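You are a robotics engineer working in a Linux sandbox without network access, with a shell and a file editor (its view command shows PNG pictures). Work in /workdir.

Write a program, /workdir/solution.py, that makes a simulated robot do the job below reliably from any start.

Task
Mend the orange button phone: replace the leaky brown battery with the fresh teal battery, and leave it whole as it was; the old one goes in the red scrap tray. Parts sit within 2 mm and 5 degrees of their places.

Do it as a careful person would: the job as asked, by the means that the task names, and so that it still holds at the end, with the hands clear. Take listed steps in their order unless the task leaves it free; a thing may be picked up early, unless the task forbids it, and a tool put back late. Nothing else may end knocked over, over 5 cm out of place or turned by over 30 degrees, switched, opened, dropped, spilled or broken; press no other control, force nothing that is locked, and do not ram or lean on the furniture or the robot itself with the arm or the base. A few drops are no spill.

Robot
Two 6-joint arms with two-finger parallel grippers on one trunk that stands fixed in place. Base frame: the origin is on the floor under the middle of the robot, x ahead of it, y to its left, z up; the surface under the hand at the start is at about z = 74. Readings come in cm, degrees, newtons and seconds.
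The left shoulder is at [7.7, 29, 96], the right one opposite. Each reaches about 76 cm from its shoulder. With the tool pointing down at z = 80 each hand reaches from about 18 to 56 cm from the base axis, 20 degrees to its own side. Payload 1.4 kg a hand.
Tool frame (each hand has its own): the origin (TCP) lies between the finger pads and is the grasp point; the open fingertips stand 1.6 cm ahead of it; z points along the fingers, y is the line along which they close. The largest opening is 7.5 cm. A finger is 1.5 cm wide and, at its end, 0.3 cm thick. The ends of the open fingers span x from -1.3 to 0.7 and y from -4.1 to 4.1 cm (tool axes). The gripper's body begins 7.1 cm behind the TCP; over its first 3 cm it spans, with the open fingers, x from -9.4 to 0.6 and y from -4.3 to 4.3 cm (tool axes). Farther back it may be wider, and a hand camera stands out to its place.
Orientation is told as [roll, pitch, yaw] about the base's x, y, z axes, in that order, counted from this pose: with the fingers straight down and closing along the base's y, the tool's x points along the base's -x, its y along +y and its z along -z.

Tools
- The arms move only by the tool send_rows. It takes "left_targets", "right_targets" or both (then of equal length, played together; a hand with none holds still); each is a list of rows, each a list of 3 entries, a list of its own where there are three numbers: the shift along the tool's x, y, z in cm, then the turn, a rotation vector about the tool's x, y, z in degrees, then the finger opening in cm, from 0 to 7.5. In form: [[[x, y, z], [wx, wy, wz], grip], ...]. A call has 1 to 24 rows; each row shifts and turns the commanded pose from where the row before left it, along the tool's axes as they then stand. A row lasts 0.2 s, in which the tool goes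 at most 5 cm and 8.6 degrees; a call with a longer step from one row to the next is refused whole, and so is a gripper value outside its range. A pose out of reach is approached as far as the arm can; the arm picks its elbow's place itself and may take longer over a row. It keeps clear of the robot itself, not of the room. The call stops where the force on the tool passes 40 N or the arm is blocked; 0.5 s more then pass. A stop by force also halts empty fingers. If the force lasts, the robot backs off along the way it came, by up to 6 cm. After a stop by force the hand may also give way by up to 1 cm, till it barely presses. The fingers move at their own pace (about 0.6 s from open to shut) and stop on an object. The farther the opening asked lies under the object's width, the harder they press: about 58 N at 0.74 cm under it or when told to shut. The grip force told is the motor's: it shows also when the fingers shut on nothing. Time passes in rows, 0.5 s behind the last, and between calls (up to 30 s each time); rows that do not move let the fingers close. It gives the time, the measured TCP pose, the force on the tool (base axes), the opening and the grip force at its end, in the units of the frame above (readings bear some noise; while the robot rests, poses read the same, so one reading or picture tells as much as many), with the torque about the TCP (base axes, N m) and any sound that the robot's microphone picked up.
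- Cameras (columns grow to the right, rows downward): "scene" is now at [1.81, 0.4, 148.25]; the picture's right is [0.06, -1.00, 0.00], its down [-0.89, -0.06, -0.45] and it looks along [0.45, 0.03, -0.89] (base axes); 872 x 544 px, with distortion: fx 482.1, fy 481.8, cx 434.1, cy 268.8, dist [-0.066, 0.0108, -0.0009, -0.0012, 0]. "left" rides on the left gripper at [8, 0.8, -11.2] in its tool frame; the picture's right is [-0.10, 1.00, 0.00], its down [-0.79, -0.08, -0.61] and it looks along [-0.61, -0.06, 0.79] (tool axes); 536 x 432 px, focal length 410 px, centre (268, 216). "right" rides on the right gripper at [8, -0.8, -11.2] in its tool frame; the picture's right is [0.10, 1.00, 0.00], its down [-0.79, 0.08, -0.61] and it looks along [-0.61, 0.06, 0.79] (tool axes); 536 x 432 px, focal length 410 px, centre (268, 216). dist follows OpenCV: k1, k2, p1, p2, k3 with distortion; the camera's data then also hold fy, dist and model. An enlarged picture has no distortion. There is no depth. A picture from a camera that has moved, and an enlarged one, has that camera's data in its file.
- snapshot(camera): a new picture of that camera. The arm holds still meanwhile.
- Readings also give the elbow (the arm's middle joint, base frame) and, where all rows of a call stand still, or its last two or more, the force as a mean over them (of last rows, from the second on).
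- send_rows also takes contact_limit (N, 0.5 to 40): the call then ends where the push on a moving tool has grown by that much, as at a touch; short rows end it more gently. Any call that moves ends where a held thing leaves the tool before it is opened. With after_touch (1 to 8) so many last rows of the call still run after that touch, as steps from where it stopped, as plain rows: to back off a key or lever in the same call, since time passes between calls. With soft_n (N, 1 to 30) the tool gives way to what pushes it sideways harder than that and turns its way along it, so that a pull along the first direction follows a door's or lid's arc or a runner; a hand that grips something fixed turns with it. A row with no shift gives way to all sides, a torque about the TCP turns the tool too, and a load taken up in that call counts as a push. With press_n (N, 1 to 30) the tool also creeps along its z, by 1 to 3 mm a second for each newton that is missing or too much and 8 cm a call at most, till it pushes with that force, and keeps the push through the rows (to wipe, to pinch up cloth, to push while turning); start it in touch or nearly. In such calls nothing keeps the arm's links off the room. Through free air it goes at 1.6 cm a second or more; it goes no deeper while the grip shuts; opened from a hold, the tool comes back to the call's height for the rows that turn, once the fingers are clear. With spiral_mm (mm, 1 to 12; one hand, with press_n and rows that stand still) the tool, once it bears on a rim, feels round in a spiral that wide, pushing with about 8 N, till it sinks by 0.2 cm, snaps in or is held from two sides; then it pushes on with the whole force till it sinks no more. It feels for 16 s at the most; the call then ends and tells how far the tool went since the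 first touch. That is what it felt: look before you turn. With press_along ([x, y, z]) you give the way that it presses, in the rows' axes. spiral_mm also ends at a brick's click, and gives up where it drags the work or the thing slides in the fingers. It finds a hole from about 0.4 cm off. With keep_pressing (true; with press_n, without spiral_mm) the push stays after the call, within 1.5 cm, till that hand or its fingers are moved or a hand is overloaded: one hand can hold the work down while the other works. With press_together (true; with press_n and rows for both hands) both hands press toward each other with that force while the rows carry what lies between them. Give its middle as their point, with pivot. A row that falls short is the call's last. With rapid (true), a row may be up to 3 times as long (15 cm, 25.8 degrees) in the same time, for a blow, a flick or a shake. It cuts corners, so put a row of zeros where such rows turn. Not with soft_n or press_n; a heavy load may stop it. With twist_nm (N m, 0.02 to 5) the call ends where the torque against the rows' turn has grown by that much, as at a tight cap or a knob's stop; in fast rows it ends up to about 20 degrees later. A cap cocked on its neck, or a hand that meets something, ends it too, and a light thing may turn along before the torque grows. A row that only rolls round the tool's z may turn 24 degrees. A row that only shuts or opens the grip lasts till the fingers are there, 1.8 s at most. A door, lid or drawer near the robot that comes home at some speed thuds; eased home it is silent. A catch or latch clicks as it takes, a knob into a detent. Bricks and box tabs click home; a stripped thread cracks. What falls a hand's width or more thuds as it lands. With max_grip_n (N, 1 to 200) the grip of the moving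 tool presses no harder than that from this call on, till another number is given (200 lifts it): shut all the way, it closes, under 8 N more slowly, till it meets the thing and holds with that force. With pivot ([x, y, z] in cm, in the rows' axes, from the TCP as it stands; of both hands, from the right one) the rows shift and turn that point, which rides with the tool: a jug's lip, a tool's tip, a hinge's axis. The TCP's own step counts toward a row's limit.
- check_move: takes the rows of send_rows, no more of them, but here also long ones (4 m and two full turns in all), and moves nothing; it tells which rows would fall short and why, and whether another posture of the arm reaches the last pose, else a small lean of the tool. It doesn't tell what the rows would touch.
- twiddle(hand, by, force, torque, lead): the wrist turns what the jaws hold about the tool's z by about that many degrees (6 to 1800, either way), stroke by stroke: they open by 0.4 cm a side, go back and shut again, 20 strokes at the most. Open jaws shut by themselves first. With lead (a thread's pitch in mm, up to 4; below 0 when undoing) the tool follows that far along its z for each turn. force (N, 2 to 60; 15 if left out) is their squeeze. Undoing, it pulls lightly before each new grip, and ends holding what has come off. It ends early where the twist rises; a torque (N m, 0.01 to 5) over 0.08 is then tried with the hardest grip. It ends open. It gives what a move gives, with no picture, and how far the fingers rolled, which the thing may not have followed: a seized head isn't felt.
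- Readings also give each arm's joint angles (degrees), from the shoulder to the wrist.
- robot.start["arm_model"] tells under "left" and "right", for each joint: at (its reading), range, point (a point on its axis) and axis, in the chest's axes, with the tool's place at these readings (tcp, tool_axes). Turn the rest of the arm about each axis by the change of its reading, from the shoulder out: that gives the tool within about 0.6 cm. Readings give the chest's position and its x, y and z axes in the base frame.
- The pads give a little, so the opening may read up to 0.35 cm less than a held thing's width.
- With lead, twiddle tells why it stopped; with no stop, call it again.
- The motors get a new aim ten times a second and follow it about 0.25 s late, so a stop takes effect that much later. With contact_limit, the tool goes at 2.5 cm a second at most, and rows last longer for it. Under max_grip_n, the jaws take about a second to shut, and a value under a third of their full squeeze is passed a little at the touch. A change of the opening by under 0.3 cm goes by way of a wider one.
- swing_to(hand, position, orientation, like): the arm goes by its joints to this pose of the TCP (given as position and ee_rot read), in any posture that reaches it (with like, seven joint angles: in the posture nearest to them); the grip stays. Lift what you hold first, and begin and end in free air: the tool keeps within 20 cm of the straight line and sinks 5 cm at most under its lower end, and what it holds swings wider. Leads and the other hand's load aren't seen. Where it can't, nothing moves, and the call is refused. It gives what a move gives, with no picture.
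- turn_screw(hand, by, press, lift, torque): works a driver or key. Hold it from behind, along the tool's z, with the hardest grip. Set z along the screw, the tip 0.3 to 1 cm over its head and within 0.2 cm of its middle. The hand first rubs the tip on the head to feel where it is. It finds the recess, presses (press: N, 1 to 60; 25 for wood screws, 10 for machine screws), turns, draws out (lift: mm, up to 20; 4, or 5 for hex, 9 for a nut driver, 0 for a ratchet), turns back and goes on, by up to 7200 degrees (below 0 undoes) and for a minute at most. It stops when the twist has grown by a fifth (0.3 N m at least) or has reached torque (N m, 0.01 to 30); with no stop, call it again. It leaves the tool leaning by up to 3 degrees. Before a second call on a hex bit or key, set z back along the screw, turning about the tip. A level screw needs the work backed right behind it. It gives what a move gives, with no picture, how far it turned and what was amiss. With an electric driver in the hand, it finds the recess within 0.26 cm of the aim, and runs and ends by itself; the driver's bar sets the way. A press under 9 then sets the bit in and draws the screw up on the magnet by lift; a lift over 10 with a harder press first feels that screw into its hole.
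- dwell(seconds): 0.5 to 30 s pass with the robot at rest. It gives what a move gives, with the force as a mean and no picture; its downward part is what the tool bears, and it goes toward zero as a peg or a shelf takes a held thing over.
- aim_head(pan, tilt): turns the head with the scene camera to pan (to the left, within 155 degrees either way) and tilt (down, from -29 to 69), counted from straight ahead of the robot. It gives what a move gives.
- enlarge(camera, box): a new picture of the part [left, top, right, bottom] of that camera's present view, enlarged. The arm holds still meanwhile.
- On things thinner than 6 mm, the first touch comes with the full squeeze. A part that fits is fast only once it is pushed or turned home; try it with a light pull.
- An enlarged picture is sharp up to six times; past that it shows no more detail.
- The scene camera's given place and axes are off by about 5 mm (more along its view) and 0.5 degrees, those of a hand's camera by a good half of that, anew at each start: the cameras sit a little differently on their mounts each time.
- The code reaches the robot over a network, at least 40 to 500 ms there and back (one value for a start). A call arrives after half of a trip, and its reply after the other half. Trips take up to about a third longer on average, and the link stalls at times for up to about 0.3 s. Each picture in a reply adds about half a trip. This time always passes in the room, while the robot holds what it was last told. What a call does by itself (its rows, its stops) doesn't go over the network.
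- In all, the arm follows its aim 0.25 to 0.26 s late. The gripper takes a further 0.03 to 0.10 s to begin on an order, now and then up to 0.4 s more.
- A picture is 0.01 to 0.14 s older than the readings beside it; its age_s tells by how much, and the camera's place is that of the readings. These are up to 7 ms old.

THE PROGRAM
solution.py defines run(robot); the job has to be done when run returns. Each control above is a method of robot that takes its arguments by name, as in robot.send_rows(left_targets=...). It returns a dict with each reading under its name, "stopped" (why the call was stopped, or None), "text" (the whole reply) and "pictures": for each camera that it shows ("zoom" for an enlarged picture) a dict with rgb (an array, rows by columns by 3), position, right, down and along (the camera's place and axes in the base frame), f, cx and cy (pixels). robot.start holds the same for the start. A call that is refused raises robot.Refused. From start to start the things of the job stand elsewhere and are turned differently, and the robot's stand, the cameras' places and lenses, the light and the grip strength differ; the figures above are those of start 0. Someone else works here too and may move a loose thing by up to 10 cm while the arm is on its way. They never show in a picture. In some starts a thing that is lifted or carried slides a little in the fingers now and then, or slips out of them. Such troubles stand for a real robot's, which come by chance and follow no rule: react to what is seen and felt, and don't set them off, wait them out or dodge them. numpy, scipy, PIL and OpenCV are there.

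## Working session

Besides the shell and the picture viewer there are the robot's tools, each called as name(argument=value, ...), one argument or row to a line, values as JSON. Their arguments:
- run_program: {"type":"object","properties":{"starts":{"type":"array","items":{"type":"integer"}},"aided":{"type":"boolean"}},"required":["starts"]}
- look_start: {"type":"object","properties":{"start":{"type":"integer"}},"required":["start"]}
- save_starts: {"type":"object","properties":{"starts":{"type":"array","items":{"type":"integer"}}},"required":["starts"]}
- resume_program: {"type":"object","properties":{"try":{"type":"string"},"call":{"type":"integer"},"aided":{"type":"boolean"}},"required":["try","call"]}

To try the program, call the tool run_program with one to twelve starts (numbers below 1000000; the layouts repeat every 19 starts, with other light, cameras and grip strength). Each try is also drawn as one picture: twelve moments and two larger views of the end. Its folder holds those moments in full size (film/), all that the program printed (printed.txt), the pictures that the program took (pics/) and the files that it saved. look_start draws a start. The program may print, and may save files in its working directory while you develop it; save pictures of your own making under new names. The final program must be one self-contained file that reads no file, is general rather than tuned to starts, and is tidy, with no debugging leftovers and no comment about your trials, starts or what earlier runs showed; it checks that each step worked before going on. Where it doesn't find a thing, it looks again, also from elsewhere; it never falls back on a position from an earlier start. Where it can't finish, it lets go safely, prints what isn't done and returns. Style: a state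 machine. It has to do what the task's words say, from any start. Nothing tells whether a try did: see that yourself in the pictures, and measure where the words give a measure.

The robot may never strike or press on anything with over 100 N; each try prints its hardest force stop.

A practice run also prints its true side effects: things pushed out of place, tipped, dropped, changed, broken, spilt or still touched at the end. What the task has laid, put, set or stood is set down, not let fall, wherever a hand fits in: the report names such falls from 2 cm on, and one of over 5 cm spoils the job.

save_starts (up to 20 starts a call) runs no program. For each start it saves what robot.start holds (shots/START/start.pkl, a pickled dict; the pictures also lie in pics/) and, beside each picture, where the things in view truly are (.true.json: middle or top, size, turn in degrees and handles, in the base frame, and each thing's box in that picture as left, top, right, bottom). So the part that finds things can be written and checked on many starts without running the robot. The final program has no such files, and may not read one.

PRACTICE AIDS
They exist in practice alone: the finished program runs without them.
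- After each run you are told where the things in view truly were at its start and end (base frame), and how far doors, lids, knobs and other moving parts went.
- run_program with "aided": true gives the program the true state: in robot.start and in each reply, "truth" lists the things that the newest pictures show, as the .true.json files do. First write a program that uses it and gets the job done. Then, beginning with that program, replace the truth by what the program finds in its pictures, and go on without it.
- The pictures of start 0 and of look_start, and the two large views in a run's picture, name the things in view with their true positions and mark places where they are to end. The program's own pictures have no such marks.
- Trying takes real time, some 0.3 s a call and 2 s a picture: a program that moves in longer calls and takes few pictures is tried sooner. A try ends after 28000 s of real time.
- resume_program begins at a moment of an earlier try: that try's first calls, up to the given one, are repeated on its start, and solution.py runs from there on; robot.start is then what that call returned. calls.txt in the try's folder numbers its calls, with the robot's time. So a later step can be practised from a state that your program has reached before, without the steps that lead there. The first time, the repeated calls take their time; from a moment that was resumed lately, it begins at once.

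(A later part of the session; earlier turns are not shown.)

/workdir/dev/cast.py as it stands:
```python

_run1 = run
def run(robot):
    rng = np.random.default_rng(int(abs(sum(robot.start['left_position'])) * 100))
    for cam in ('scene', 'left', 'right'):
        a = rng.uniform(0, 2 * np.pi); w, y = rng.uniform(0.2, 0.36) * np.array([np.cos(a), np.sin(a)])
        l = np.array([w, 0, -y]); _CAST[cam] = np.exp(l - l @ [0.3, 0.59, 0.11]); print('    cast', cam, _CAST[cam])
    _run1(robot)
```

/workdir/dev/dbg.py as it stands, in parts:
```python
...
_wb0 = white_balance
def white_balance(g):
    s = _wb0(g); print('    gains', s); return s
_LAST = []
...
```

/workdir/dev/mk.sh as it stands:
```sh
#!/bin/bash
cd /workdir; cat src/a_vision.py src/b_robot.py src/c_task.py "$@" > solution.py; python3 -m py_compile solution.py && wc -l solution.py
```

run_program(
  starts=[6033,6034,6035,6036,6037,6038,6039,6040],
  aided=true,
)

```text
start 6033: the program crashed; ended at 3 s after 4 calls; force stops 0; side effects: none; picture: runs/066_start6033/film.png
truly, at the start (base frame, cm): orange button phone middle [39.6, -19.3, 75.3], turned -81.0 degrees; fresh teal battery middle [49.0, -25.5, 75.6], turned -75.0 degrees; orange battery cover middle [37.8, -19.6, 75.7], turned -81.0 degrees; scrap top [38.9, 5.0, 74.4], turned -103.0 degrees; red scrap tray middle [38.9, 5.0, 75.5], turned -103.0 degrees; blue repair pad middle [44.5, -20.3, 74.6], turned -75.0 degrees
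truly, at the end (base frame, cm): orange button phone middle [39.6, -19.3, 75.3], turned -81.0 degrees; fresh teal battery middle [49.0, -25.5, 75.6], turned -75.0 degrees; orange battery cover middle [37.8, -19.6, 75.7], turned -81.0 degrees; scrap top [38.9, 5.0, 74.4], turned -103.0 degrees; red scrap tray middle [38.9, 5.0, 75.5], turned -103.0 degrees; blue repair pad middle [44.5, -20.3, 74.6], turned -75.0 degrees
pictures 2
Traceback (most recent call last):
  File "solution.py", line 1532, in run
    _run1(robot)
    ~~~~~^^^^^^^
  File "solution.py", line 1523, in run
    try: _run0(robot)
         ~~~~~^^^^^^^
  File "solution.py", line 1443, in run
    state = repair.step(state)
  File "solution.py", line 1108, in step
    return getattr(self, state.name.lower())()
           ~~~~~~~~~~~~~~~~~~~~~~~~~~~~~~~~~^^
  File "solution.py", line 1254, in prepare
    hand.calibrate()
    ~~~~~~~~~~~~~~^^
  File "solution.py", line 798, in calibrate
    self.link.gains.setdefault(self.name, white_balance(view.rgb[view.hidden > 0], sheen=0.05))
                                          ~~~~~~~~~~~~~^^^^^^^^^^^^^^^^^^^^^^^^^^^^^^^^^^^^^^^
TypeError: white_balance() got an unexpected keyword argument 'sheen'

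start 6034: the program crashed; ended at 4 s after 4 calls; force stops 0; side effects: none; picture: runs/066_start6034/film.png
truly, at the start (base frame, cm): orange button phone middle [42.0, -8.7, 75.3], turned -114.0 degrees; fresh teal battery middle [41.6, -16.2, 75.6], turned -105.0 degrees; orange battery cover middle [40.4, -8.0, 75.7], turned -114.0 degrees; blue repair pad middle [40.3, -9.5, 74.6], turned -105.0 degrees; red scrap tray middle [40.6, 16.3, 75.5], turned -84.0 degrees; battery leaflet middle [66.7, -10.3, 87.3], turned -92.0 degrees
truly, at the end (base frame, cm): orange button phone middle [42.0, -8.7, 75.3], turned -114.0 degrees; fresh teal battery middle [41.6, -16.2, 75.6], turned -105.0 degrees; orange battery cover middle [40.4, -8.0, 75.7], turned -114.0 degrees; red scrap tray middle [40.6, 16.3, 75.5], turned -84.0 degrees; blue repair pad middle [40.3, -9.5, 74.6], turned -105.0 degrees
pictures 2
Traceback (most recent call last):
  File "solution.py", line 1532, in run
    _run1(robot)
    ~~~~~^^^^^^^
  File "solution.py", line 1523, in run
    try: _run0(robot)
         ~~~~~^^^^^^^
  File "solution.py", line 1443, in run
    state = repair.step(state)
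  File "solution.py", line 1108, in step
    return getattr(self, state.name.lower())()
           ~~~~~~~~~~~~~~~~~~~~~~~~~~~~~~~~~^^
  File "solution.py", line 1254, in prepare
    hand.calibrate()
    ~~~~~~~~~~~~~~^^
  File "solution.py", line 798, in calibrate
    self.link.gains.setdefault(self.name, white_balance(view.rgb[view.hidden > 0], sheen=0.05))
                                          ~~~~~~~~~~~~~^^^^^^^^^^^^^^^^^^^^^^^^^^^^^^^^^^^^^^^
TypeError: white_balance() got an unexpected keyword argument 'sheen'

start 6035: the program crashed; ended at 4 s after 4 calls; force stops 0; side effects: none; picture: runs/066_start6035/film.png
truly, at the start (base frame, cm): orange button phone middle [32.2, -8.9, 75.3], turned -65.0 degrees; fresh teal battery middle [36.8, -15.3, 75.6], turned -53.0 degrees; orange battery cover middle [30.5, -9.6, 75.7], turned -65.0 degrees; scrap top [32.8, 11.9, 74.4], turned -97.0 degrees; blue repair pad middle [30.6, -12.2, 74.6], turned -53.0 degrees; red scrap tray middle [32.8, 11.9, 75.5], turned -97.0 degrees; battery leaflet middle [58.5, -16.9, 87.3], turned -93.0 degrees
truly, at the end (base frame, cm): orange button phone middle [32.2, -8.9, 75.3], turned -65.0 degrees; fresh teal battery middle [36.8, -15.3, 75.6], turned -53.0 degrees; orange battery cover middle [30.5, -9.6, 75.7], turned -65.0 degrees; scrap top [32.8, 11.9, 74.4], turned -97.0 degrees; red scrap tray middle [32.8, 11.9, 75.5], turned -97.0 degrees; blue repair pad middle [30.6, -12.2, 74.6], turned -53.0 degrees; battery leaflet middle [58.5, -16.9, 87.3], turned -93.0 degrees
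pictures 2
Traceback (most recent call last):
  File "solution.py", line 1532, in run
    _run1(robot)
    ~~~~~^^^^^^^
  File "solution.py", line 1523, in run
    try: _run0(robot)
         ~~~~~^^^^^^^
  File "solution.py", line 1443, in run
    state = repair.step(state)
  File "solution.py", line 1108, in step
    return getattr(self, state.name.lower())()
           ~~~~~~~~~~~~~~~~~~~~~~~~~~~~~~~~~^^
  File "solution.py", line 1254, in prepare
    hand.calibrate()
    ~~~~~~~~~~~~~~^^
  File "solution.py", line 798, in calibrate
    self.link.gains.setdefault(self.name, white_balance(view.rgb[view.hidden > 0], sheen=0.05))
                                          ~~~~~~~~~~~~~^^^^^^^^^^^^^^^^^^^^^^^^^^^^^^^^^^^^^^^
TypeError: white_balance() got an unexpected keyword argument 'sheen'

start 6036: the program crashed; ended at 5 s after 4 calls; force stops 0; side effects: none; picture: runs/066_start6036/film.png
truly, at the start (base frame, cm): orange button phone middle [43.5, 9.7, 75.3], turned -76.0 degrees; fresh teal battery middle [45.6, -1.4, 75.6], turned -87.0 degrees; orange battery cover middle [41.7, 9.2, 75.7], turned -76.0 degrees; scrap top [23.7, 26.4, 74.4], turned -87.0 degrees; blue repair pad middle [42.3, 4.6, 74.6], turned -87.0 degrees; red scrap tray middle [23.7, 26.4, 75.5], turned -87.0 degrees; battery leaflet middle [67.4, -11.3, 87.3], turned -90.0 degrees
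truly, at the end (base frame, cm): orange button phone middle [43.5, 9.7, 75.3], turned -76.0 degrees; fresh teal battery middle [45.6, -1.4, 75.6], turned -87.0 degrees; orange battery cover middle [41.7, 9.2, 75.7], turned -76.0 degrees; scrap top [23.7, 26.4, 74.4], turned -87.0 degrees; red scrap tray middle [23.7, 26.4, 75.5], turned -87.0 degrees; blue repair pad middle [42.3, 4.6, 74.6], turned -87.0 degrees
pictures 2
Traceback (most recent call last):
  File "solution.py", line 1532, in run
    _run1(robot)
    ~~~~~^^^^^^^
  File "solution.py", line 1523, in run
    try: _run0(robot)
         ~~~~~^^^^^^^
  File "solution.py", line 1443, in run
    state = repair.step(state)
  File "solution.py", line 1108, in step
    return getattr(self, state.name.lower())()
           ~~~~~~~~~~~~~~~~~~~~~~~~~~~~~~~~~^^
  File "solution.py", line 1254, in prepare
    hand.calibrate()
    ~~~~~~~~~~~~~~^^
  File "solution.py", line 798, in calibrate
    self.link.gains.setdefault(self.name, white_balance(view.rgb[view.hidden > 0], sheen=0.05))
                                          ~~~~~~~~~~~~~^^^^^^^^^^^^^^^^^^^^^^^^^^^^^^^^^^^^^^^
TypeError: white_balance() got an unexpected keyword argument 'sheen'

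start 6037: the program crashed; ended at 3 s after 4 calls; force stops 0; side effects: none; picture: runs/066_start6037/film.png
truly, at the start (base frame, cm): orange button phone middle [34.5, -15.7, 75.3], turned -84.0 degrees; fresh teal battery middle [39.6, -26.2, 75.6], turned -98.0 degrees; orange battery cover middle [32.8, -15.9, 75.7], turned -84.0 degrees; scrap top [35.6, 10.1, 74.4], turned -84.0 degrees; red scrap tray middle [35.6, 10.1, 75.5], turned -84.0 degrees; blue repair pad middle [37.5, -19.6, 74.6], turned -98.0 degrees; battery leaflet middle [62.9, -25.4, 87.3], turned -88.0 degrees
truly, at the end (base frame, cm): orange button phone middle [34.5, -15.7, 75.3], turned -84.0 degrees; fresh teal battery middle [39.6, -26.2, 75.6], turned -98.0 degrees; orange battery cover middle [32.8, -15.9, 75.7], turned -84.0 degrees; scrap top [35.6, 10.1, 74.4], turned -84.0 degrees; red scrap tray middle [35.6, 10.1, 75.5], turned -84.0 degrees; blue repair pad middle [37.5, -19.6, 74.6], turned -98.0 degrees; battery leaflet middle [62.9, -25.4, 87.3], turned -88.0 degrees
pictures 2
Traceback (most recent call last):
  File "solution.py", line 1532, in run
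    _run1(robot)
    ~~~~~^^^^^^^
  File "solution.py", line 1523, in run
    try: _run0(robot)
         ~~~~~^^^^^^^
  File "solution.py", line 1443, in run
    state = repair.step(state)
  File "solution.py", line 1108, in step
    return getattr(self, state.name.lower())()
           ~~~~~~~~~~~~~~~~~~~~~~~~~~~~~~~~~^^
  File "solution.py", line 1254, in prepare
    hand.calibrate()
    ~~~~~~~~~~~~~~^^
  File "solution.py", line 798, in calibrate
    self.link.gains.setdefault(self.name, white_balance(view.rgb[view.hidden > 0], sheen=0.05))
                                          ~~~~~~~~~~~~~^^^^^^^^^^^^^^^^^^^^^^^^^^^^^^^^^^^^^^^
TypeError: white_balance() got an unexpected keyword argument 'sheen'

start 6038: the program crashed; ended at 3 s after 4 calls; force stops 0; side effects: none; picture: runs/066_start6038/film.png
truly, at the start (base frame, cm): orange button phone middle [40.7, -4.9, 75.3], turned -104.0 degrees; fresh teal battery middle [39.6, -15.9, 75.6], turned -103.0 degrees; orange battery cover middle [39.0, -4.5, 75.7], turned -104.0 degrees; scrap top [28.8, 18.3, 74.4], turned -67.0 degrees; red scrap tray middle [28.8, 18.3, 75.5], turned -67.0 degrees; blue repair pad middle [38.1, -9.1, 74.6], turned -103.0 degrees; battery leaflet middle [65.6, -21.7, 87.3], turned -88.0 degrees
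truly, at the end (base frame, cm): orange button phone middle [40.7, -4.9, 75.3], turned -104.0 degrees; fresh teal battery middle [39.6, -15.9, 75.6], turned -103.0 degrees; orange battery cover middle [39.0, -4.5, 75.7], turned -104.0 degrees; scrap top [28.8, 18.3, 74.4], turned -67.0 degrees; red scrap tray middle [28.8, 18.3, 75.5], turned -67.0 degrees; blue repair pad middle [38.1, -9.1, 74.6], turned -103.0 degrees; battery leaflet middle [65.6, -21.7, 87.3], turned -88.0 degrees
pictures 2
Traceback (most recent call last):
  File "solution.py", line 1532, in run
    _run1(robot)
    ~~~~~^^^^^^^
  File "solution.py", line 1523, in run
    try: _run0(robot)
         ~~~~~^^^^^^^
  File "solution.py", line 1443, in run
    state = repair.step(state)
  File "solution.py", line 1108, in step
    return getattr(self, state.name.lower())()
           ~~~~~~~~~~~~~~~~~~~~~~~~~~~~~~~~~^^
  File "solution.py", line 1254, in prepare
    hand.calibrate()
    ~~~~~~~~~~~~~~^^
  File "solution.py", line 798, in calibrate
    self.link.gains.setdefault(self.name, white_balance(view.rgb[view.hidden > 0], sheen=0.05))
                                          ~~~~~~~~~~~~~^^^^^^^^^^^^^^^^^^^^^^^^^^^^^^^^^^^^^^^
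TypeError: white_balance() got an unexpected keyword argument 'sheen'

start 6039: the program crashed; ended at 4 s after 4 calls; force stops 0; side effects: none; picture: runs/066_start6039/film.png
truly, at the start (base frame, cm): orange button phone middle [38.1, -6.4, 75.3], turned -121.0 degrees; fresh teal battery middle [42.1, -16.7, 75.6], turned -107.0 degrees; orange battery cover middle [36.6, -5.5, 75.7], turned -121.0 degrees; blue repair pad middle [41.0, -9.9, 74.6], turned -107.0 degrees; red scrap tray middle [45.4, 14.2, 75.5], turned -58.0 degrees; battery leaflet middle [73.2, -12.9, 87.3], turned -97.0 degrees
truly, at the end (base frame, cm): orange button phone middle [38.1, -6.4, 75.3], turned -121.0 degrees; fresh teal battery middle [42.1, -16.7, 75.6], turned -107.0 degrees; orange battery cover middle [36.6, -5.5, 75.7], turned -121.0 degrees; red scrap tray middle [45.4, 14.2, 75.5], turned -58.0 degrees; blue repair pad middle [41.0, -9.9, 74.6], turned -107.0 degrees
pictures 2
Traceback (most recent call last):
  File "solution.py", line 1532, in run
    _run1(robot)
    ~~~~~^^^^^^^
  File "solution.py", line 1523, in run
    try: _run0(robot)
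         ~~~~~^^^^^^^
  File "solution.py", line 1443, in run
    state = repair.step(state)
  File "solution.py", line 1108, in step
    return getattr(self, state.name.lower())()
           ~~~~~~~~~~~~~~~~~~~~~~~~~~~~~~~~~^^
  File "solution.py", line 1254, in prepare
    hand.calibrate()
    ~~~~~~~~~~~~~~^^
  File "solution.py", line 798, in calibrate
    self.link.gains.setdefault(self.name, white_balance(view.rgb[view.hidden > 0], sheen=0.05))
                                          ~~~~~~~~~~~~~^^^^^^^^^^^^^^^^^^^^^^^^^^^^^^^^^^^^^^^
TypeError: white_balance() got an unexpected keyword argument 'sheen'

start 6040: the program crashed; ended at 3 s after 4 calls; force stops 0; side effects: none; picture: runs/066_start6040/film.png
truly, at the start (base frame, cm): orange button phone middle [37.3, -4.2, 75.3], turned -113.0 degrees; fresh teal battery middle [39.4, -13.2, 75.6], turned -122.0 degrees; orange battery cover middle [35.6, -3.5, 75.7], turned -113.0 degrees; scrap top [35.1, 17.3, 74.4], turned -87.0 degrees; red scrap tray middle [35.1, 17.3, 75.5], turned -87.0 degrees; blue repair pad middle [40.2, -6.3, 74.6], turned -122.0 degrees; battery leaflet middle [68.5, -5.6, 87.3], turned -85.0 degrees
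truly, at the end (base frame, cm): orange button phone middle [37.3, -4.2, 75.3], turned -113.0 degrees; fresh teal battery middle [39.4, -13.2, 75.6], turned -122.0 degrees; orange battery cover middle [35.6, -3.5, 75.7], turned -113.0 degrees; scrap top [35.1, 17.3, 74.4], turned -87.0 degrees; red scrap tray middle [35.1, 17.3, 75.5], turned -87.0 degrees; blue repair pad middle [40.2, -6.3, 74.6], turned -122.0 degrees; battery leaflet middle [68.5, -5.6, 87.3], turned -85.0 degrees
pictures 2
Traceback (most recent call last):
  File "solution.py", line 1532, in run
    _run1(robot)
    ~~~~~^^^^^^^
  File "solution.py", line 1523, in run
    try: _run0(robot)
         ~~~~~^^^^^^^
  File "solution.py", line 1443, in run
    state = repair.step(state)
  File "solution.py", line 1108, in step
    return getattr(self, state.name.lower())()
           ~~~~~~~~~~~~~~~~~~~~~~~~~~~~~~~~~^^
  File "solution.py", line 1254, in prepare
    hand.calibrate()
    ~~~~~~~~~~~~~~^^
  File "solution.py", line 798, in calibrate
    self.link.gains.setdefault(self.name, white_balance(view.rgb[view.hidden > 0], sheen=0.05))
                                          ~~~~~~~~~~~~~^^^^^^^^^^^^^^^^^^^^^^^^^^^^^^^^^^^^^^^
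TypeError: white_balance() got an unexpected keyword argument 'sheen'
```

```bash
cd /workdir && python3 dev/sum.py 066; python3 dev/t93.py 66 0.3; grep -E "cast|gains" runs/066_start603[34]/log.txt | cut -d: -f2
```

```text
066_start6033 L10:  | F3 ph0.0
066_start6034 L11:  | F3 ph0.0
066_start6035 L12:  | F3 ph0.0
066_start6036 L13:  | F2 ph0.0
066_start6037 L14:  | F2 ph0.0
066_start6038 L15:  | F4 ph0.0
066_start6039 L16:  | F1 ph0.0
066_start6040 L17:  | F2 ph0.0
0 moved>0.25: 0 >0.7 0 tilted 0
    cast scene [1.17 0.96 0.81]
    cast left [1.28 0.91 0.87]
    cast right [0.87 1.04 1.18]
    cast scene [1.22 0.93 0.88]
    cast left [1.05 1.03 0.75]
    cast right [1.07 0.92 1.28]Traceback (most recent call last):
  File "/workdir/dev/t93.py", line 20, in <module>
    print('height pct',np.percentile([r[4][2] for r in rows],[0,10,50,90,100]))
                       ~~~~~~~~~~~~~^^^^^^^^^^^^^^^^^^^^^^^^^^^^^^^^^^^^^^^^^^
    return _quantile_unchecked(
        a, q, axis, out, overwrite_input, method, keepdims, weights)
    return _ureduce(a,
                    func=_quantile_ureduce_func,
    ...<5 lines>...
                    overwrite_input=overwrite_input,
                    method=method)
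    r = func(a, **kwargs)
    result = _quantile(arr,
                       quantiles=q,
    ...<2 lines>...
                       out=out,
                       weights=wgt)
    slices_having_nans = np.isnan(arr[-1, ...])
                                  ~~~^^^^^^^^^
IndexError: index -1 is out of bounds for axis 0 with size 0
```

```bash
cd /workdir && sed -i 's/^def white_balance(g):/def white_balance(g, **k):/; s/s = _wb0(g);/s = _wb0(g, **k);/' dev/dbg.py && dev/mk.sh dev/dbg.py dev/cast.py
```

```text
1532 solution.py
```

run_program(
  starts=[6033,6034,6035,6036,6037,6038,6039,6040],
  aided=true,
)

```text
start 6033: the program ran to its end; ended at 477 s after 364 calls; force stops 0; side effects: none; picture: runs/067_start6033/film.png
truly, at the start (base frame, cm): orange button phone middle [39.6, -19.3, 75.3], turned -81.0 degrees; fresh teal battery middle [49.0, -25.5, 75.6], turned -75.0 degrees; orange battery cover middle [37.8, -19.6, 75.7], turned -81.0 degrees; scrap top [38.9, 5.0, 74.4], turned -103.0 degrees; red scrap tray middle [38.9, 5.0, 75.5], turned -103.0 degrees; blue repair pad middle [44.5, -20.3, 74.6], turned -75.0 degrees
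truly, at the end (base frame, cm): orange button phone middle [39.5, -20.0, 75.3], turned -84.0 degrees; fresh teal battery middle [38.0, -20.2, 75.6], turned -84.0 degrees; orange battery cover middle [37.7, -20.2, 75.7], turned -84.0 degrees; leaky brown battery middle [39.5, 5.7, 74.7], turned -139.0 degrees; scrap top [38.9, 5.0, 74.4], turned -103.0 degrees; blue repair pad middle [44.5, -20.3, 74.6], turned -75.0 degrees; red scrap tray middle [38.9, 5.0, 75.5], turned -103.0 degrees
  trouble: something is in the fingers' way at the old battery
  trouble: the fresh battery left the fingers
  trouble: something is in the fingers' way at the fresh battery
  trouble: the right hand does not see the fresh battery
The phone has its fresh battery and is closed; the old battery is in the scrap tray.
pictures 151

start 6034: the program ran to its end; ended at 330 s after 240 calls; force stops 0; side effects: none; picture: runs/067_start6034/film.png
truly, at the start (base frame, cm): orange button phone middle [42.0, -8.7, 75.3], turned -114.0 degrees; fresh teal battery middle [41.6, -16.2, 75.6], turned -105.0 degrees; orange battery cover middle [40.4, -8.0, 75.7], turned -114.0 degrees; blue repair pad middle [40.3, -9.5, 74.6], turned -105.0 degrees; red scrap tray middle [40.6, 16.3, 75.5], turned -84.0 degrees; battery leaflet middle [66.7, -10.3, 87.3], turned -92.0 degrees
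truly, at the end (base frame, cm): orange button phone middle [41.8, -8.5, 75.3], turned -115.0 degrees; orange battery cover middle [40.1, -7.8, 75.7], turned -115.0 degrees; leaky brown battery middle [41.8, 16.9, 74.7], turned -87.0 degrees; scrap top [40.6, 16.3, 74.4], turned -84.0 degrees; red scrap tray middle [40.6, 16.3, 75.5], turned -84.0 degrees; blue repair pad middle [40.3, -9.4, 74.6], turned -105.0 degrees
The phone has its fresh battery and is closed; the old battery is in the scrap tray.
pictures 98

start 6035: the program ran to its end; ended at 304 s after 212 calls; force stops 0; side effects: none; picture: runs/067_start6035/film.png
truly, at the start (base frame, cm): orange button phone middle [32.2, -8.9, 75.3], turned -65.0 degrees; fresh teal battery middle [36.8, -15.3, 75.6], turned -53.0 degrees; orange battery cover middle [30.5, -9.6, 75.7], turned -65.0 degrees; scrap top [32.8, 11.9, 74.4], turned -97.0 degrees; blue repair pad middle [30.6, -12.2, 74.6], turned -53.0 degrees; red scrap tray middle [32.8, 11.9, 75.5], turned -97.0 degrees; battery leaflet middle [58.5, -16.9, 87.3], turned -93.0 degrees
truly, at the end (base frame, cm): orange button phone middle [31.3, -9.5, 75.3], turned -58.0 degrees; fresh teal battery middle [30.1, -10.3, 75.6], turned -58.0 degrees; orange battery cover middle [29.8, -10.4, 75.7], turned -58.0 degrees; leaky brown battery middle [32.4, 9.1, 74.7], turned -141.0 degrees; scrap top [32.2, 10.9, 74.4], turned -100.0 degrees; blue repair pad middle [30.6, -12.2, 74.6], turned -53.0 degrees; red scrap tray middle [32.2, 10.9, 75.5], turned -100.0 degrees; battery leaflet middle [58.5, -16.9, 87.3], turned -93.0 degrees
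The phone has its fresh battery and is closed; the old battery is in the scrap tray.
pictures 86

start 6036: the program ran to its end; ended at 282 s after 206 calls; force stops 0; side effects: none; picture: runs/067_start6036/film.png
truly, at the start (base frame, cm): orange button phone middle [43.5, 9.7, 75.3], turned -76.0 degrees; fresh teal battery middle [45.6, -1.4, 75.6], turned -87.0 degrees; orange battery cover middle [41.7, 9.2, 75.7], turned -76.0 degrees; scrap top [23.7, 26.4, 74.4], turned -87.0 degrees; blue repair pad middle [42.3, 4.6, 74.6], turned -87.0 degrees; red scrap tray middle [23.7, 26.4, 75.5], turned -87.0 degrees; battery leaflet middle [67.4, -11.3, 87.3], turned -90.0 degrees
truly, at the end (base frame, cm): orange button phone middle [43.4, 9.7, 75.3], turned -75.0 degrees; fresh teal battery middle [42.0, 9.3, 75.6], turned -74.0 degrees; orange battery cover middle [41.6, 9.2, 75.7], turned -74.0 degrees; leaky brown battery middle [26.7, 26.7, 74.7], turned -88.0 degrees; scrap top [23.7, 26.4, 74.4], turned -87.0 degrees; red scrap tray middle [23.7, 26.4, 75.5], turned -87.0 degrees; blue repair pad middle [42.3, 4.6, 74.6], turned -87.0 degrees
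The phone has its fresh battery and is closed; the old battery is in the scrap tray.
pictures 84

start 6037: the program ran to its end; ended at 246 s after 205 calls; force stops 0; side effects: none; picture: runs/067_start6037/film.png
truly, at the start (base frame, cm): orange button phone middle [34.5, -15.7, 75.3], turned -84.0 degrees; fresh teal battery middle [39.6, -26.2, 75.6], turned -98.0 degrees; orange battery cover middle [32.8, -15.9, 75.7], turned -84.0 degrees; scrap top [35.6, 10.1, 74.4], turned -84.0 degrees; red scrap tray middle [35.6, 10.1, 75.5], turned -84.0 degrees; blue repair pad middle [37.5, -19.6, 74.6], turned -98.0 degrees; battery leaflet middle [62.9, -25.4, 87.3], turned -88.0 degrees
truly, at the end (base frame, cm): orange button phone middle [34.3, -15.2, 75.3], turned -84.0 degrees; fresh teal battery middle [32.8, -15.4, 75.6], turned -84.0 degrees; orange battery cover middle [32.5, -15.4, 75.7], turned -84.0 degrees; leaky brown battery middle [36.0, 9.4, 74.7], turned -136.0 degrees; scrap top [35.6, 10.1, 74.4], turned -84.0 degrees; blue repair pad middle [37.5, -19.7, 74.6], turned -98.0 degrees; red scrap tray middle [35.6, 10.1, 75.5], turned -84.0 degrees; battery leaflet middle [62.9, -25.4, 87.3], turned -88.0 degrees
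The phone has its fresh battery and is closed; the old battery is in the scrap tray.
pictures 83

start 6038: the program ran to its end; ended at 264 s after 220 calls; force stops 0; side effects: none; picture: runs/067_start6038/film.png
truly, at the start (base frame, cm): orange button phone middle [40.7, -4.9, 75.3], turned -104.0 degrees; fresh teal battery middle [39.6, -15.9, 75.6], turned -103.0 degrees; orange battery cover middle [39.0, -4.5, 75.7], turned -104.0 degrees; scrap top [28.8, 18.3, 74.4], turned -67.0 degrees; red scrap tray middle [28.8, 18.3, 75.5], turned -67.0 degrees; blue repair pad middle [38.1, -9.1, 74.6], turned -103.0 degrees; battery leaflet middle [65.6, -21.7, 87.3], turned -88.0 degrees
truly, at the end (base frame, cm): orange button phone middle [40.9, -4.8, 75.3], turned -104.0 degrees; orange battery cover middle [39.2, -4.3, 75.7], turned -104.0 degrees; leaky brown battery middle [29.2, 18.4, 74.7], turned -115.0 degrees; scrap top [28.7, 18.0, 74.4], turned -67.0 degrees; red scrap tray middle [28.7, 18.0, 75.5], turned -67.0 degrees; blue repair pad middle [38.1, -9.1, 74.6], turned -103.0 degrees; battery leaflet middle [65.6, -21.7, 87.3], turned -88.0 degrees
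The phone has its fresh battery and is closed; the old battery is in the scrap tray.
pictures 86

start 6039: the program ran to its end; ended at 294 s after 209 calls; force stops 0; side effects: none; picture: runs/067_start6039/film.png
truly, at the start (base frame, cm): orange button phone middle [38.1, -6.4, 75.3], turned -121.0 degrees; fresh teal battery middle [42.1, -16.7, 75.6], turned -107.0 degrees; orange battery cover middle [36.6, -5.5, 75.7], turned -121.0 degrees; blue repair pad middle [41.0, -9.9, 74.6], turned -107.0 degrees; red scrap tray middle [45.4, 14.2, 75.5], turned -58.0 degrees; battery leaflet middle [73.2, -12.9, 87.3], turned -97.0 degrees
truly, at the end (base frame, cm): orange button phone middle [38.0, -5.8, 75.3], turned -122.0 degrees; orange battery cover middle [36.5, -4.8, 75.7], turned -122.0 degrees; leaky brown battery middle [44.5, 13.8, 74.7], turned -91.0 degrees; scrap top [45.4, 14.2, 74.4], turned -58.0 degrees; blue repair pad middle [41.0, -9.9, 74.6], turned -107.0 degrees; red scrap tray middle [45.4, 14.2, 75.5], turned -58.0 degrees
The phone has its fresh battery and is closed; the old battery is in the scrap tray.
pictures 85

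start 6040: the program ran to its end; ended at 239 s after 218 calls; force stops 0; side effects: none; picture: runs/067_start6040/film.png
truly, at the start (base frame, cm): orange button phone middle [37.3, -4.2, 75.3], turned -113.0 degrees; fresh teal battery middle [39.4, -13.2, 75.6], turned -122.0 degrees; orange battery cover middle [35.6, -3.5, 75.7], turned -113.0 degrees; scrap top [35.1, 17.3, 74.4], turned -87.0 degrees; red scrap tray middle [35.1, 17.3, 75.5], turned -87.0 degrees; blue repair pad middle [40.2, -6.3, 74.6], turned -122.0 degrees; battery leaflet middle [68.5, -5.6, 87.3], turned -85.0 degrees
truly, at the end (base frame, cm): orange button phone middle [37.4, -3.9, 75.3], turned -113.0 degrees; orange battery cover middle [35.7, -3.2, 75.7], turned -113.0 degrees; leaky brown battery middle [35.2, 17.7, 74.7], turned -90.0 degrees; scrap top [35.1, 17.3, 74.4], turned -87.0 degrees; red scrap tray middle [35.1, 17.3, 75.5], turned -87.0 degrees; blue repair pad middle [40.2, -6.3, 74.6], turned -122.0 degrees
The phone has its fresh battery and is closed; the old battery is in the scrap tray.
pictures 90
```

```bash
cd /workdir && python3 dev/sum.py 067; python3 dev/t93.py 67 0.3 2>&1 | tail -5; grep -E "cast|gains" runs/067_start603[34]/log.txt | cut -d: -f2
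```

```text
067_start6033 L10: LIFT6(pop) aside take11[!something is in the fingers' way at the old batte] REC take5 SCRAP take5 FRESH[!the fresh battery left the fingers] REC take6[!something is in the fingers' way at the fresh bat] REC take3 aside take1[!the right hand does not see the fresh battery] REC take3 FRESH4 take2 COVER4 FAST2(snap) I | F13 ph0.7
067_start6034 L11: LIFT6(pop) aside take4 SCRAP take6 FRESH4 DRAW2 take5 COVER5 FAST1(snap) I | F13 ph0.3
067_start6035 L12: LIFT10(pop) aside take3 SCRAP take5 FRESH3 take3 COVER3 FAST1(snap) I | F13 ph1.1
067_start6036 L13: LIFT5(pop) aside take4 SCRAP take5 FRESH3 take2 COVER6 FAST1(snap) I | F15 ph0.1
067_start6037 L14: LIFT4(pop) aside take4 SCRAP take2 FRESH4 take5 COVER4 FAST2(snap) I | F12 ph0.5
067_start6038 L15: LIFT5(pop) aside take3 SCRAP take2 FRESH6 take3 COVER5 FAST4(snap) I | F14 ph0.2
067_start6039 L16: LIFT6(pop) aside take3 SCRAP take4 FRESH3 take4 COVER4 FAST3(snap) I | F13 ph0.6
067_start6040 L17: LIFT6(pop) aside take5 SCRAP take4 FRESH7 take2 COVER5 FAST3(snap) I | F11 ph0.3
8 moved>0.25: 3 >0.7 0 tilted 0
height pct [0.02 0.03 0.08 0.22 0.25]
067_start6037 moved 0.4 turn 1 Fz 2.9 [-0.02 -0.    0.04 -0.1  -0.06 -0.02] 0.0
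    cast scene [1.17 0.96 0.81]
    cast left [1.28 0.91 0.87]
    cast right [0.87 1.04 1.18]
    gains [1.24 1.05 1.  ]
    gains [1.   1.32 1.43]
    gains [1.   1.21 1.43]
    cast scene [1.22 0.93 0.88]
    cast left [1.05 1.03 0.75]
    cast right [1.07 0.92 1.28]
    gains [1.04 1.21 1.  ]
    gains [1.   1.   1.44]
    gains [1.   1.33 1.44]
```

```bash
cd /workdir && for s in 6035 6038; do grep -B4 "TRUE red" runs/067_start$s/log.txt | grep -E "TRUE red|^      [LR] " | cut -c1-190 | tail -8; echo; done; awk '/^TAKE_PART/{c++} /^RECOVER/{exit} c==1' runs/067_start6033/log.txt | grep -E "ERR.*\] align|^      [LR] " | cut -c1-175 | tail -22; grep -B9 "does not see the fresh" runs/067_start6033/log.txt | cut -c1-170
```

```text
        TRUE red scrap tray [32.8, 11.9, 75.5] -7.0 0 [74.0, 77.0]
      R t172 move<lower<set_down n4 by [ 0.06  0.3  -1.46 -0.61  0.12  0.  ] -> [32.94, 11.02, 76.75] [1.9, 0.3, -49.6] F [2.3, 3.1, 3.7] w 3.33  
      R t175 jaws<release<set_down n4 by [0. 0. 0. 0. 0. 0.] -> [33.04, 11.05, 76.8] [2.0, 0.4, -49.7] F [1.2, 0.1, 0.2] w 5.81  
        TRUE red scrap tray [32.3, 11.1, 75.5] -10.0 0 [74.0, 77.0]
      R t177 move<go<rise n6 by [ 0.03  0.17 -5.    0.    0.    0.  ] -> [32.58, 10.47, 80.05] [0.0, -0.1, -49.8] F [3.0, 3.6, -1.8] w 5.81  
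        TRUE red scrap tray [32.2, 10.9, 75.5] -10.0 0 [74.0, 77.0]

        TRUE red scrap tray [28.8, 18.3, 75.5] 23.0 0 [74.0, 77.0]
      L t132 move<lower<set_down n2 by [-0.42 -0.   -0.52  0.   -0.62  0.  ] -> [29.03, 19.16, 76.06] [-0.1, -11.8, -24.9] F [-2.0, 1.1, 4.7] w 3.28  
      L t134 jaws<release<set_down n4 by [0. 0. 0. 0. 0. 0.] -> [29.08, 19.15, 75.93] [0.1, -11.8, -25.0] F [-1.1, -0.8, 4.7] w 5.79  
        TRUE red scrap tray [28.7, 18.0, 75.5] 23.0 0 [74.0, 77.0]

   ERR [ 0.17  0.26  0.01 -0.22 -0.49  0.91] align<straddle<take_part
      R t120 move<nudge<align n3 by [ 0.07 -0.17 -0.08 -0.46  0.5   0.9 ] -> [38.48, -20.49, 77.96] [0.3, 0.5, 6.4] F [0.2, -0.2, -0.3] w 4.09  
   ERR [-0.02 -0.04 -0.08  0.1  -0.2   0.03] align<straddle<take_part
      R t122 move<nudge<align n4 by [ 0.08  0.06  1.11  0.36  0.14 -0.19] -> [38.33, -20.43, 77.08] [0.2, 1.1, 6.6] F [-0.1, 0.0, 2.5] w 4.09  
   ERR [-0.13 -0.06  0.12  0.1   0.33  0.08] align<straddle<take_part
      R t123 move<nudge<align n3 by [-0.09  0.04  0.08  0.08 -0.33  0.05] -> [38.34, -20.41, 77.08] [0.2, 1.0, 6.6] F [0.3, -0.7, 1.6] w 4.09  
   ERR [-0.12 -0.06  0.11  0.19  0.25  0.06] align<straddle<take_part
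      R t125 move<nudge<align n3 by [-0.09  0.04  0.08  0.14 -0.26  0.04] -> [38.34, -20.4, 77.07] [0.2, 1.0, 6.6] F [0.0, -0.1, 2.1] w 4.09  
   ERR [-0.12 -0.06  0.11  0.29  0.26  0.09] align<straddle<take_part
      R t127 move<nudge<align n3 by [-0.09  0.04  0.08  0.29 -0.26  0.07] -> [38.36, -20.38, 77.05] [-0.2, 1.0, 6.4] F [-1.2, -1.2, 4.6] w 4.08  
   ERR [-0.13 -0.05  0.13 -0.05  0.23 -0.23] align<straddle<take_part
      R t128 move<nudge<align n3 by [-0.26  0.04  0.02 -0.08 -0.4  -0.42] -> [38.44, -20.37, 77.06] [-0.3, 1.0, 6.6] F [-0.2, -1.2, 4.8] w 4.08  
   ERR [-0.11 -0.05  0.12 -0.15  0.17  0.09] align<straddle<take_part
      R t130 move<nudge<align n3 by [-0.06  0.14  0.08 -0.38 -0.08  0.32] -> [38.45, -20.34, 77.05] [-0.2, 0.9, 6.6] F [-0.2, -1.5, 4.6] w 4.08  
   ERR [-0.1  -0.05  0.12 -0.04  0.12  0.09] align<straddle<take_part
      R t132 move<nudge<align n3 by [-0.07  0.04  0.08 -0.02 -0.08  0.06] -> [38.47, -20.32, 77.05] [-0.2, 0.9, 6.6] F [0.4, -0.8, 6.0] w 4.08  
   ERR [-0.1  -0.05  0.12 -0.04  0.09  0.11] align<straddle<take_part
      R t134 move<nudge<align n3 by [-0.07  0.04  0.08 -0.03 -0.06  0.08] -> [38.45, -20.3, 77.07] [-0.2, 0.8, 6.5] F [-0.3, -0.5, 5.3] w 4.08  
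   ERR [-0.1  -0.05  0.11  0.01  0.07  0.08] align<straddle<take_part
      R t135 move<nudge<align n3 by [-0.07  0.04  0.08  0.01 -0.05  0.06] -> [38.48, -20.29, 77.06] [-0.2, 0.9, 6.5] F [-1.9, -1.1, 6.1] w 4.08  
      R t137 move<lift_off<align n4 by [-0.09  0.01 -1.34 -0.06 -0.38  0.  ] -> [39.02, -20.12, 77.31] [0.0, 0.0, 6.2] F [-0.1, 0.2, 0.0] w 4.09  
      R t138 move<lift_off<align n3 by [ 0.72 -0.14 -0.93  0.04  0.24 -0.  ] -> [38.69, -20.2, 78.27] [0.1, -0.7, 6.2] F [2.1, 0.5, -0.5] w 4.09  
      R t357 move<nudge<align n10 by [ 0.02 -1.45  5.3  -1.34  0.21  1.5 ] -> [46.16, -36.75, 76.55] [1.1, 0.3, 8.2] F [-1.9, 0.0, 0.4] w 4.06  
        TRUE fresh teal battery [39.0, -38.1, 74.3] 9.0 0 [74.0, 74.6]
    #105 follow fresh battery q0.00 [200.   0.   0.   0.   0.   0.] track<align<straddle
    #105 follow fresh battery q0.00 [200.   0.   0.   0.   0.   0.] seek<track<align
    #105 spot fresh battery [(0.27, array([ 39.78, -38.62, -90.  ])), (0.27, array([ 51.28, -39.87,   0.  ])), (0.26, array([ 49.78, -31.87,  55.  ]))]
    #105 recognise fresh battery q0.55 [ 39.73 -38.2   73.56 -20.04   0.13  95.21] search<best_of<seek
    #105 no colour fresh battery
    #105 recognise fresh battery q0.00 [200.   0.   0.   0.   0.   0.] search<best_of<seek
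    #105 recognise fresh battery q0.00 [200.   0.   0.   0.   0.   0.] search<best_of<seek
  trouble: the right hand does not see the fresh battery
```

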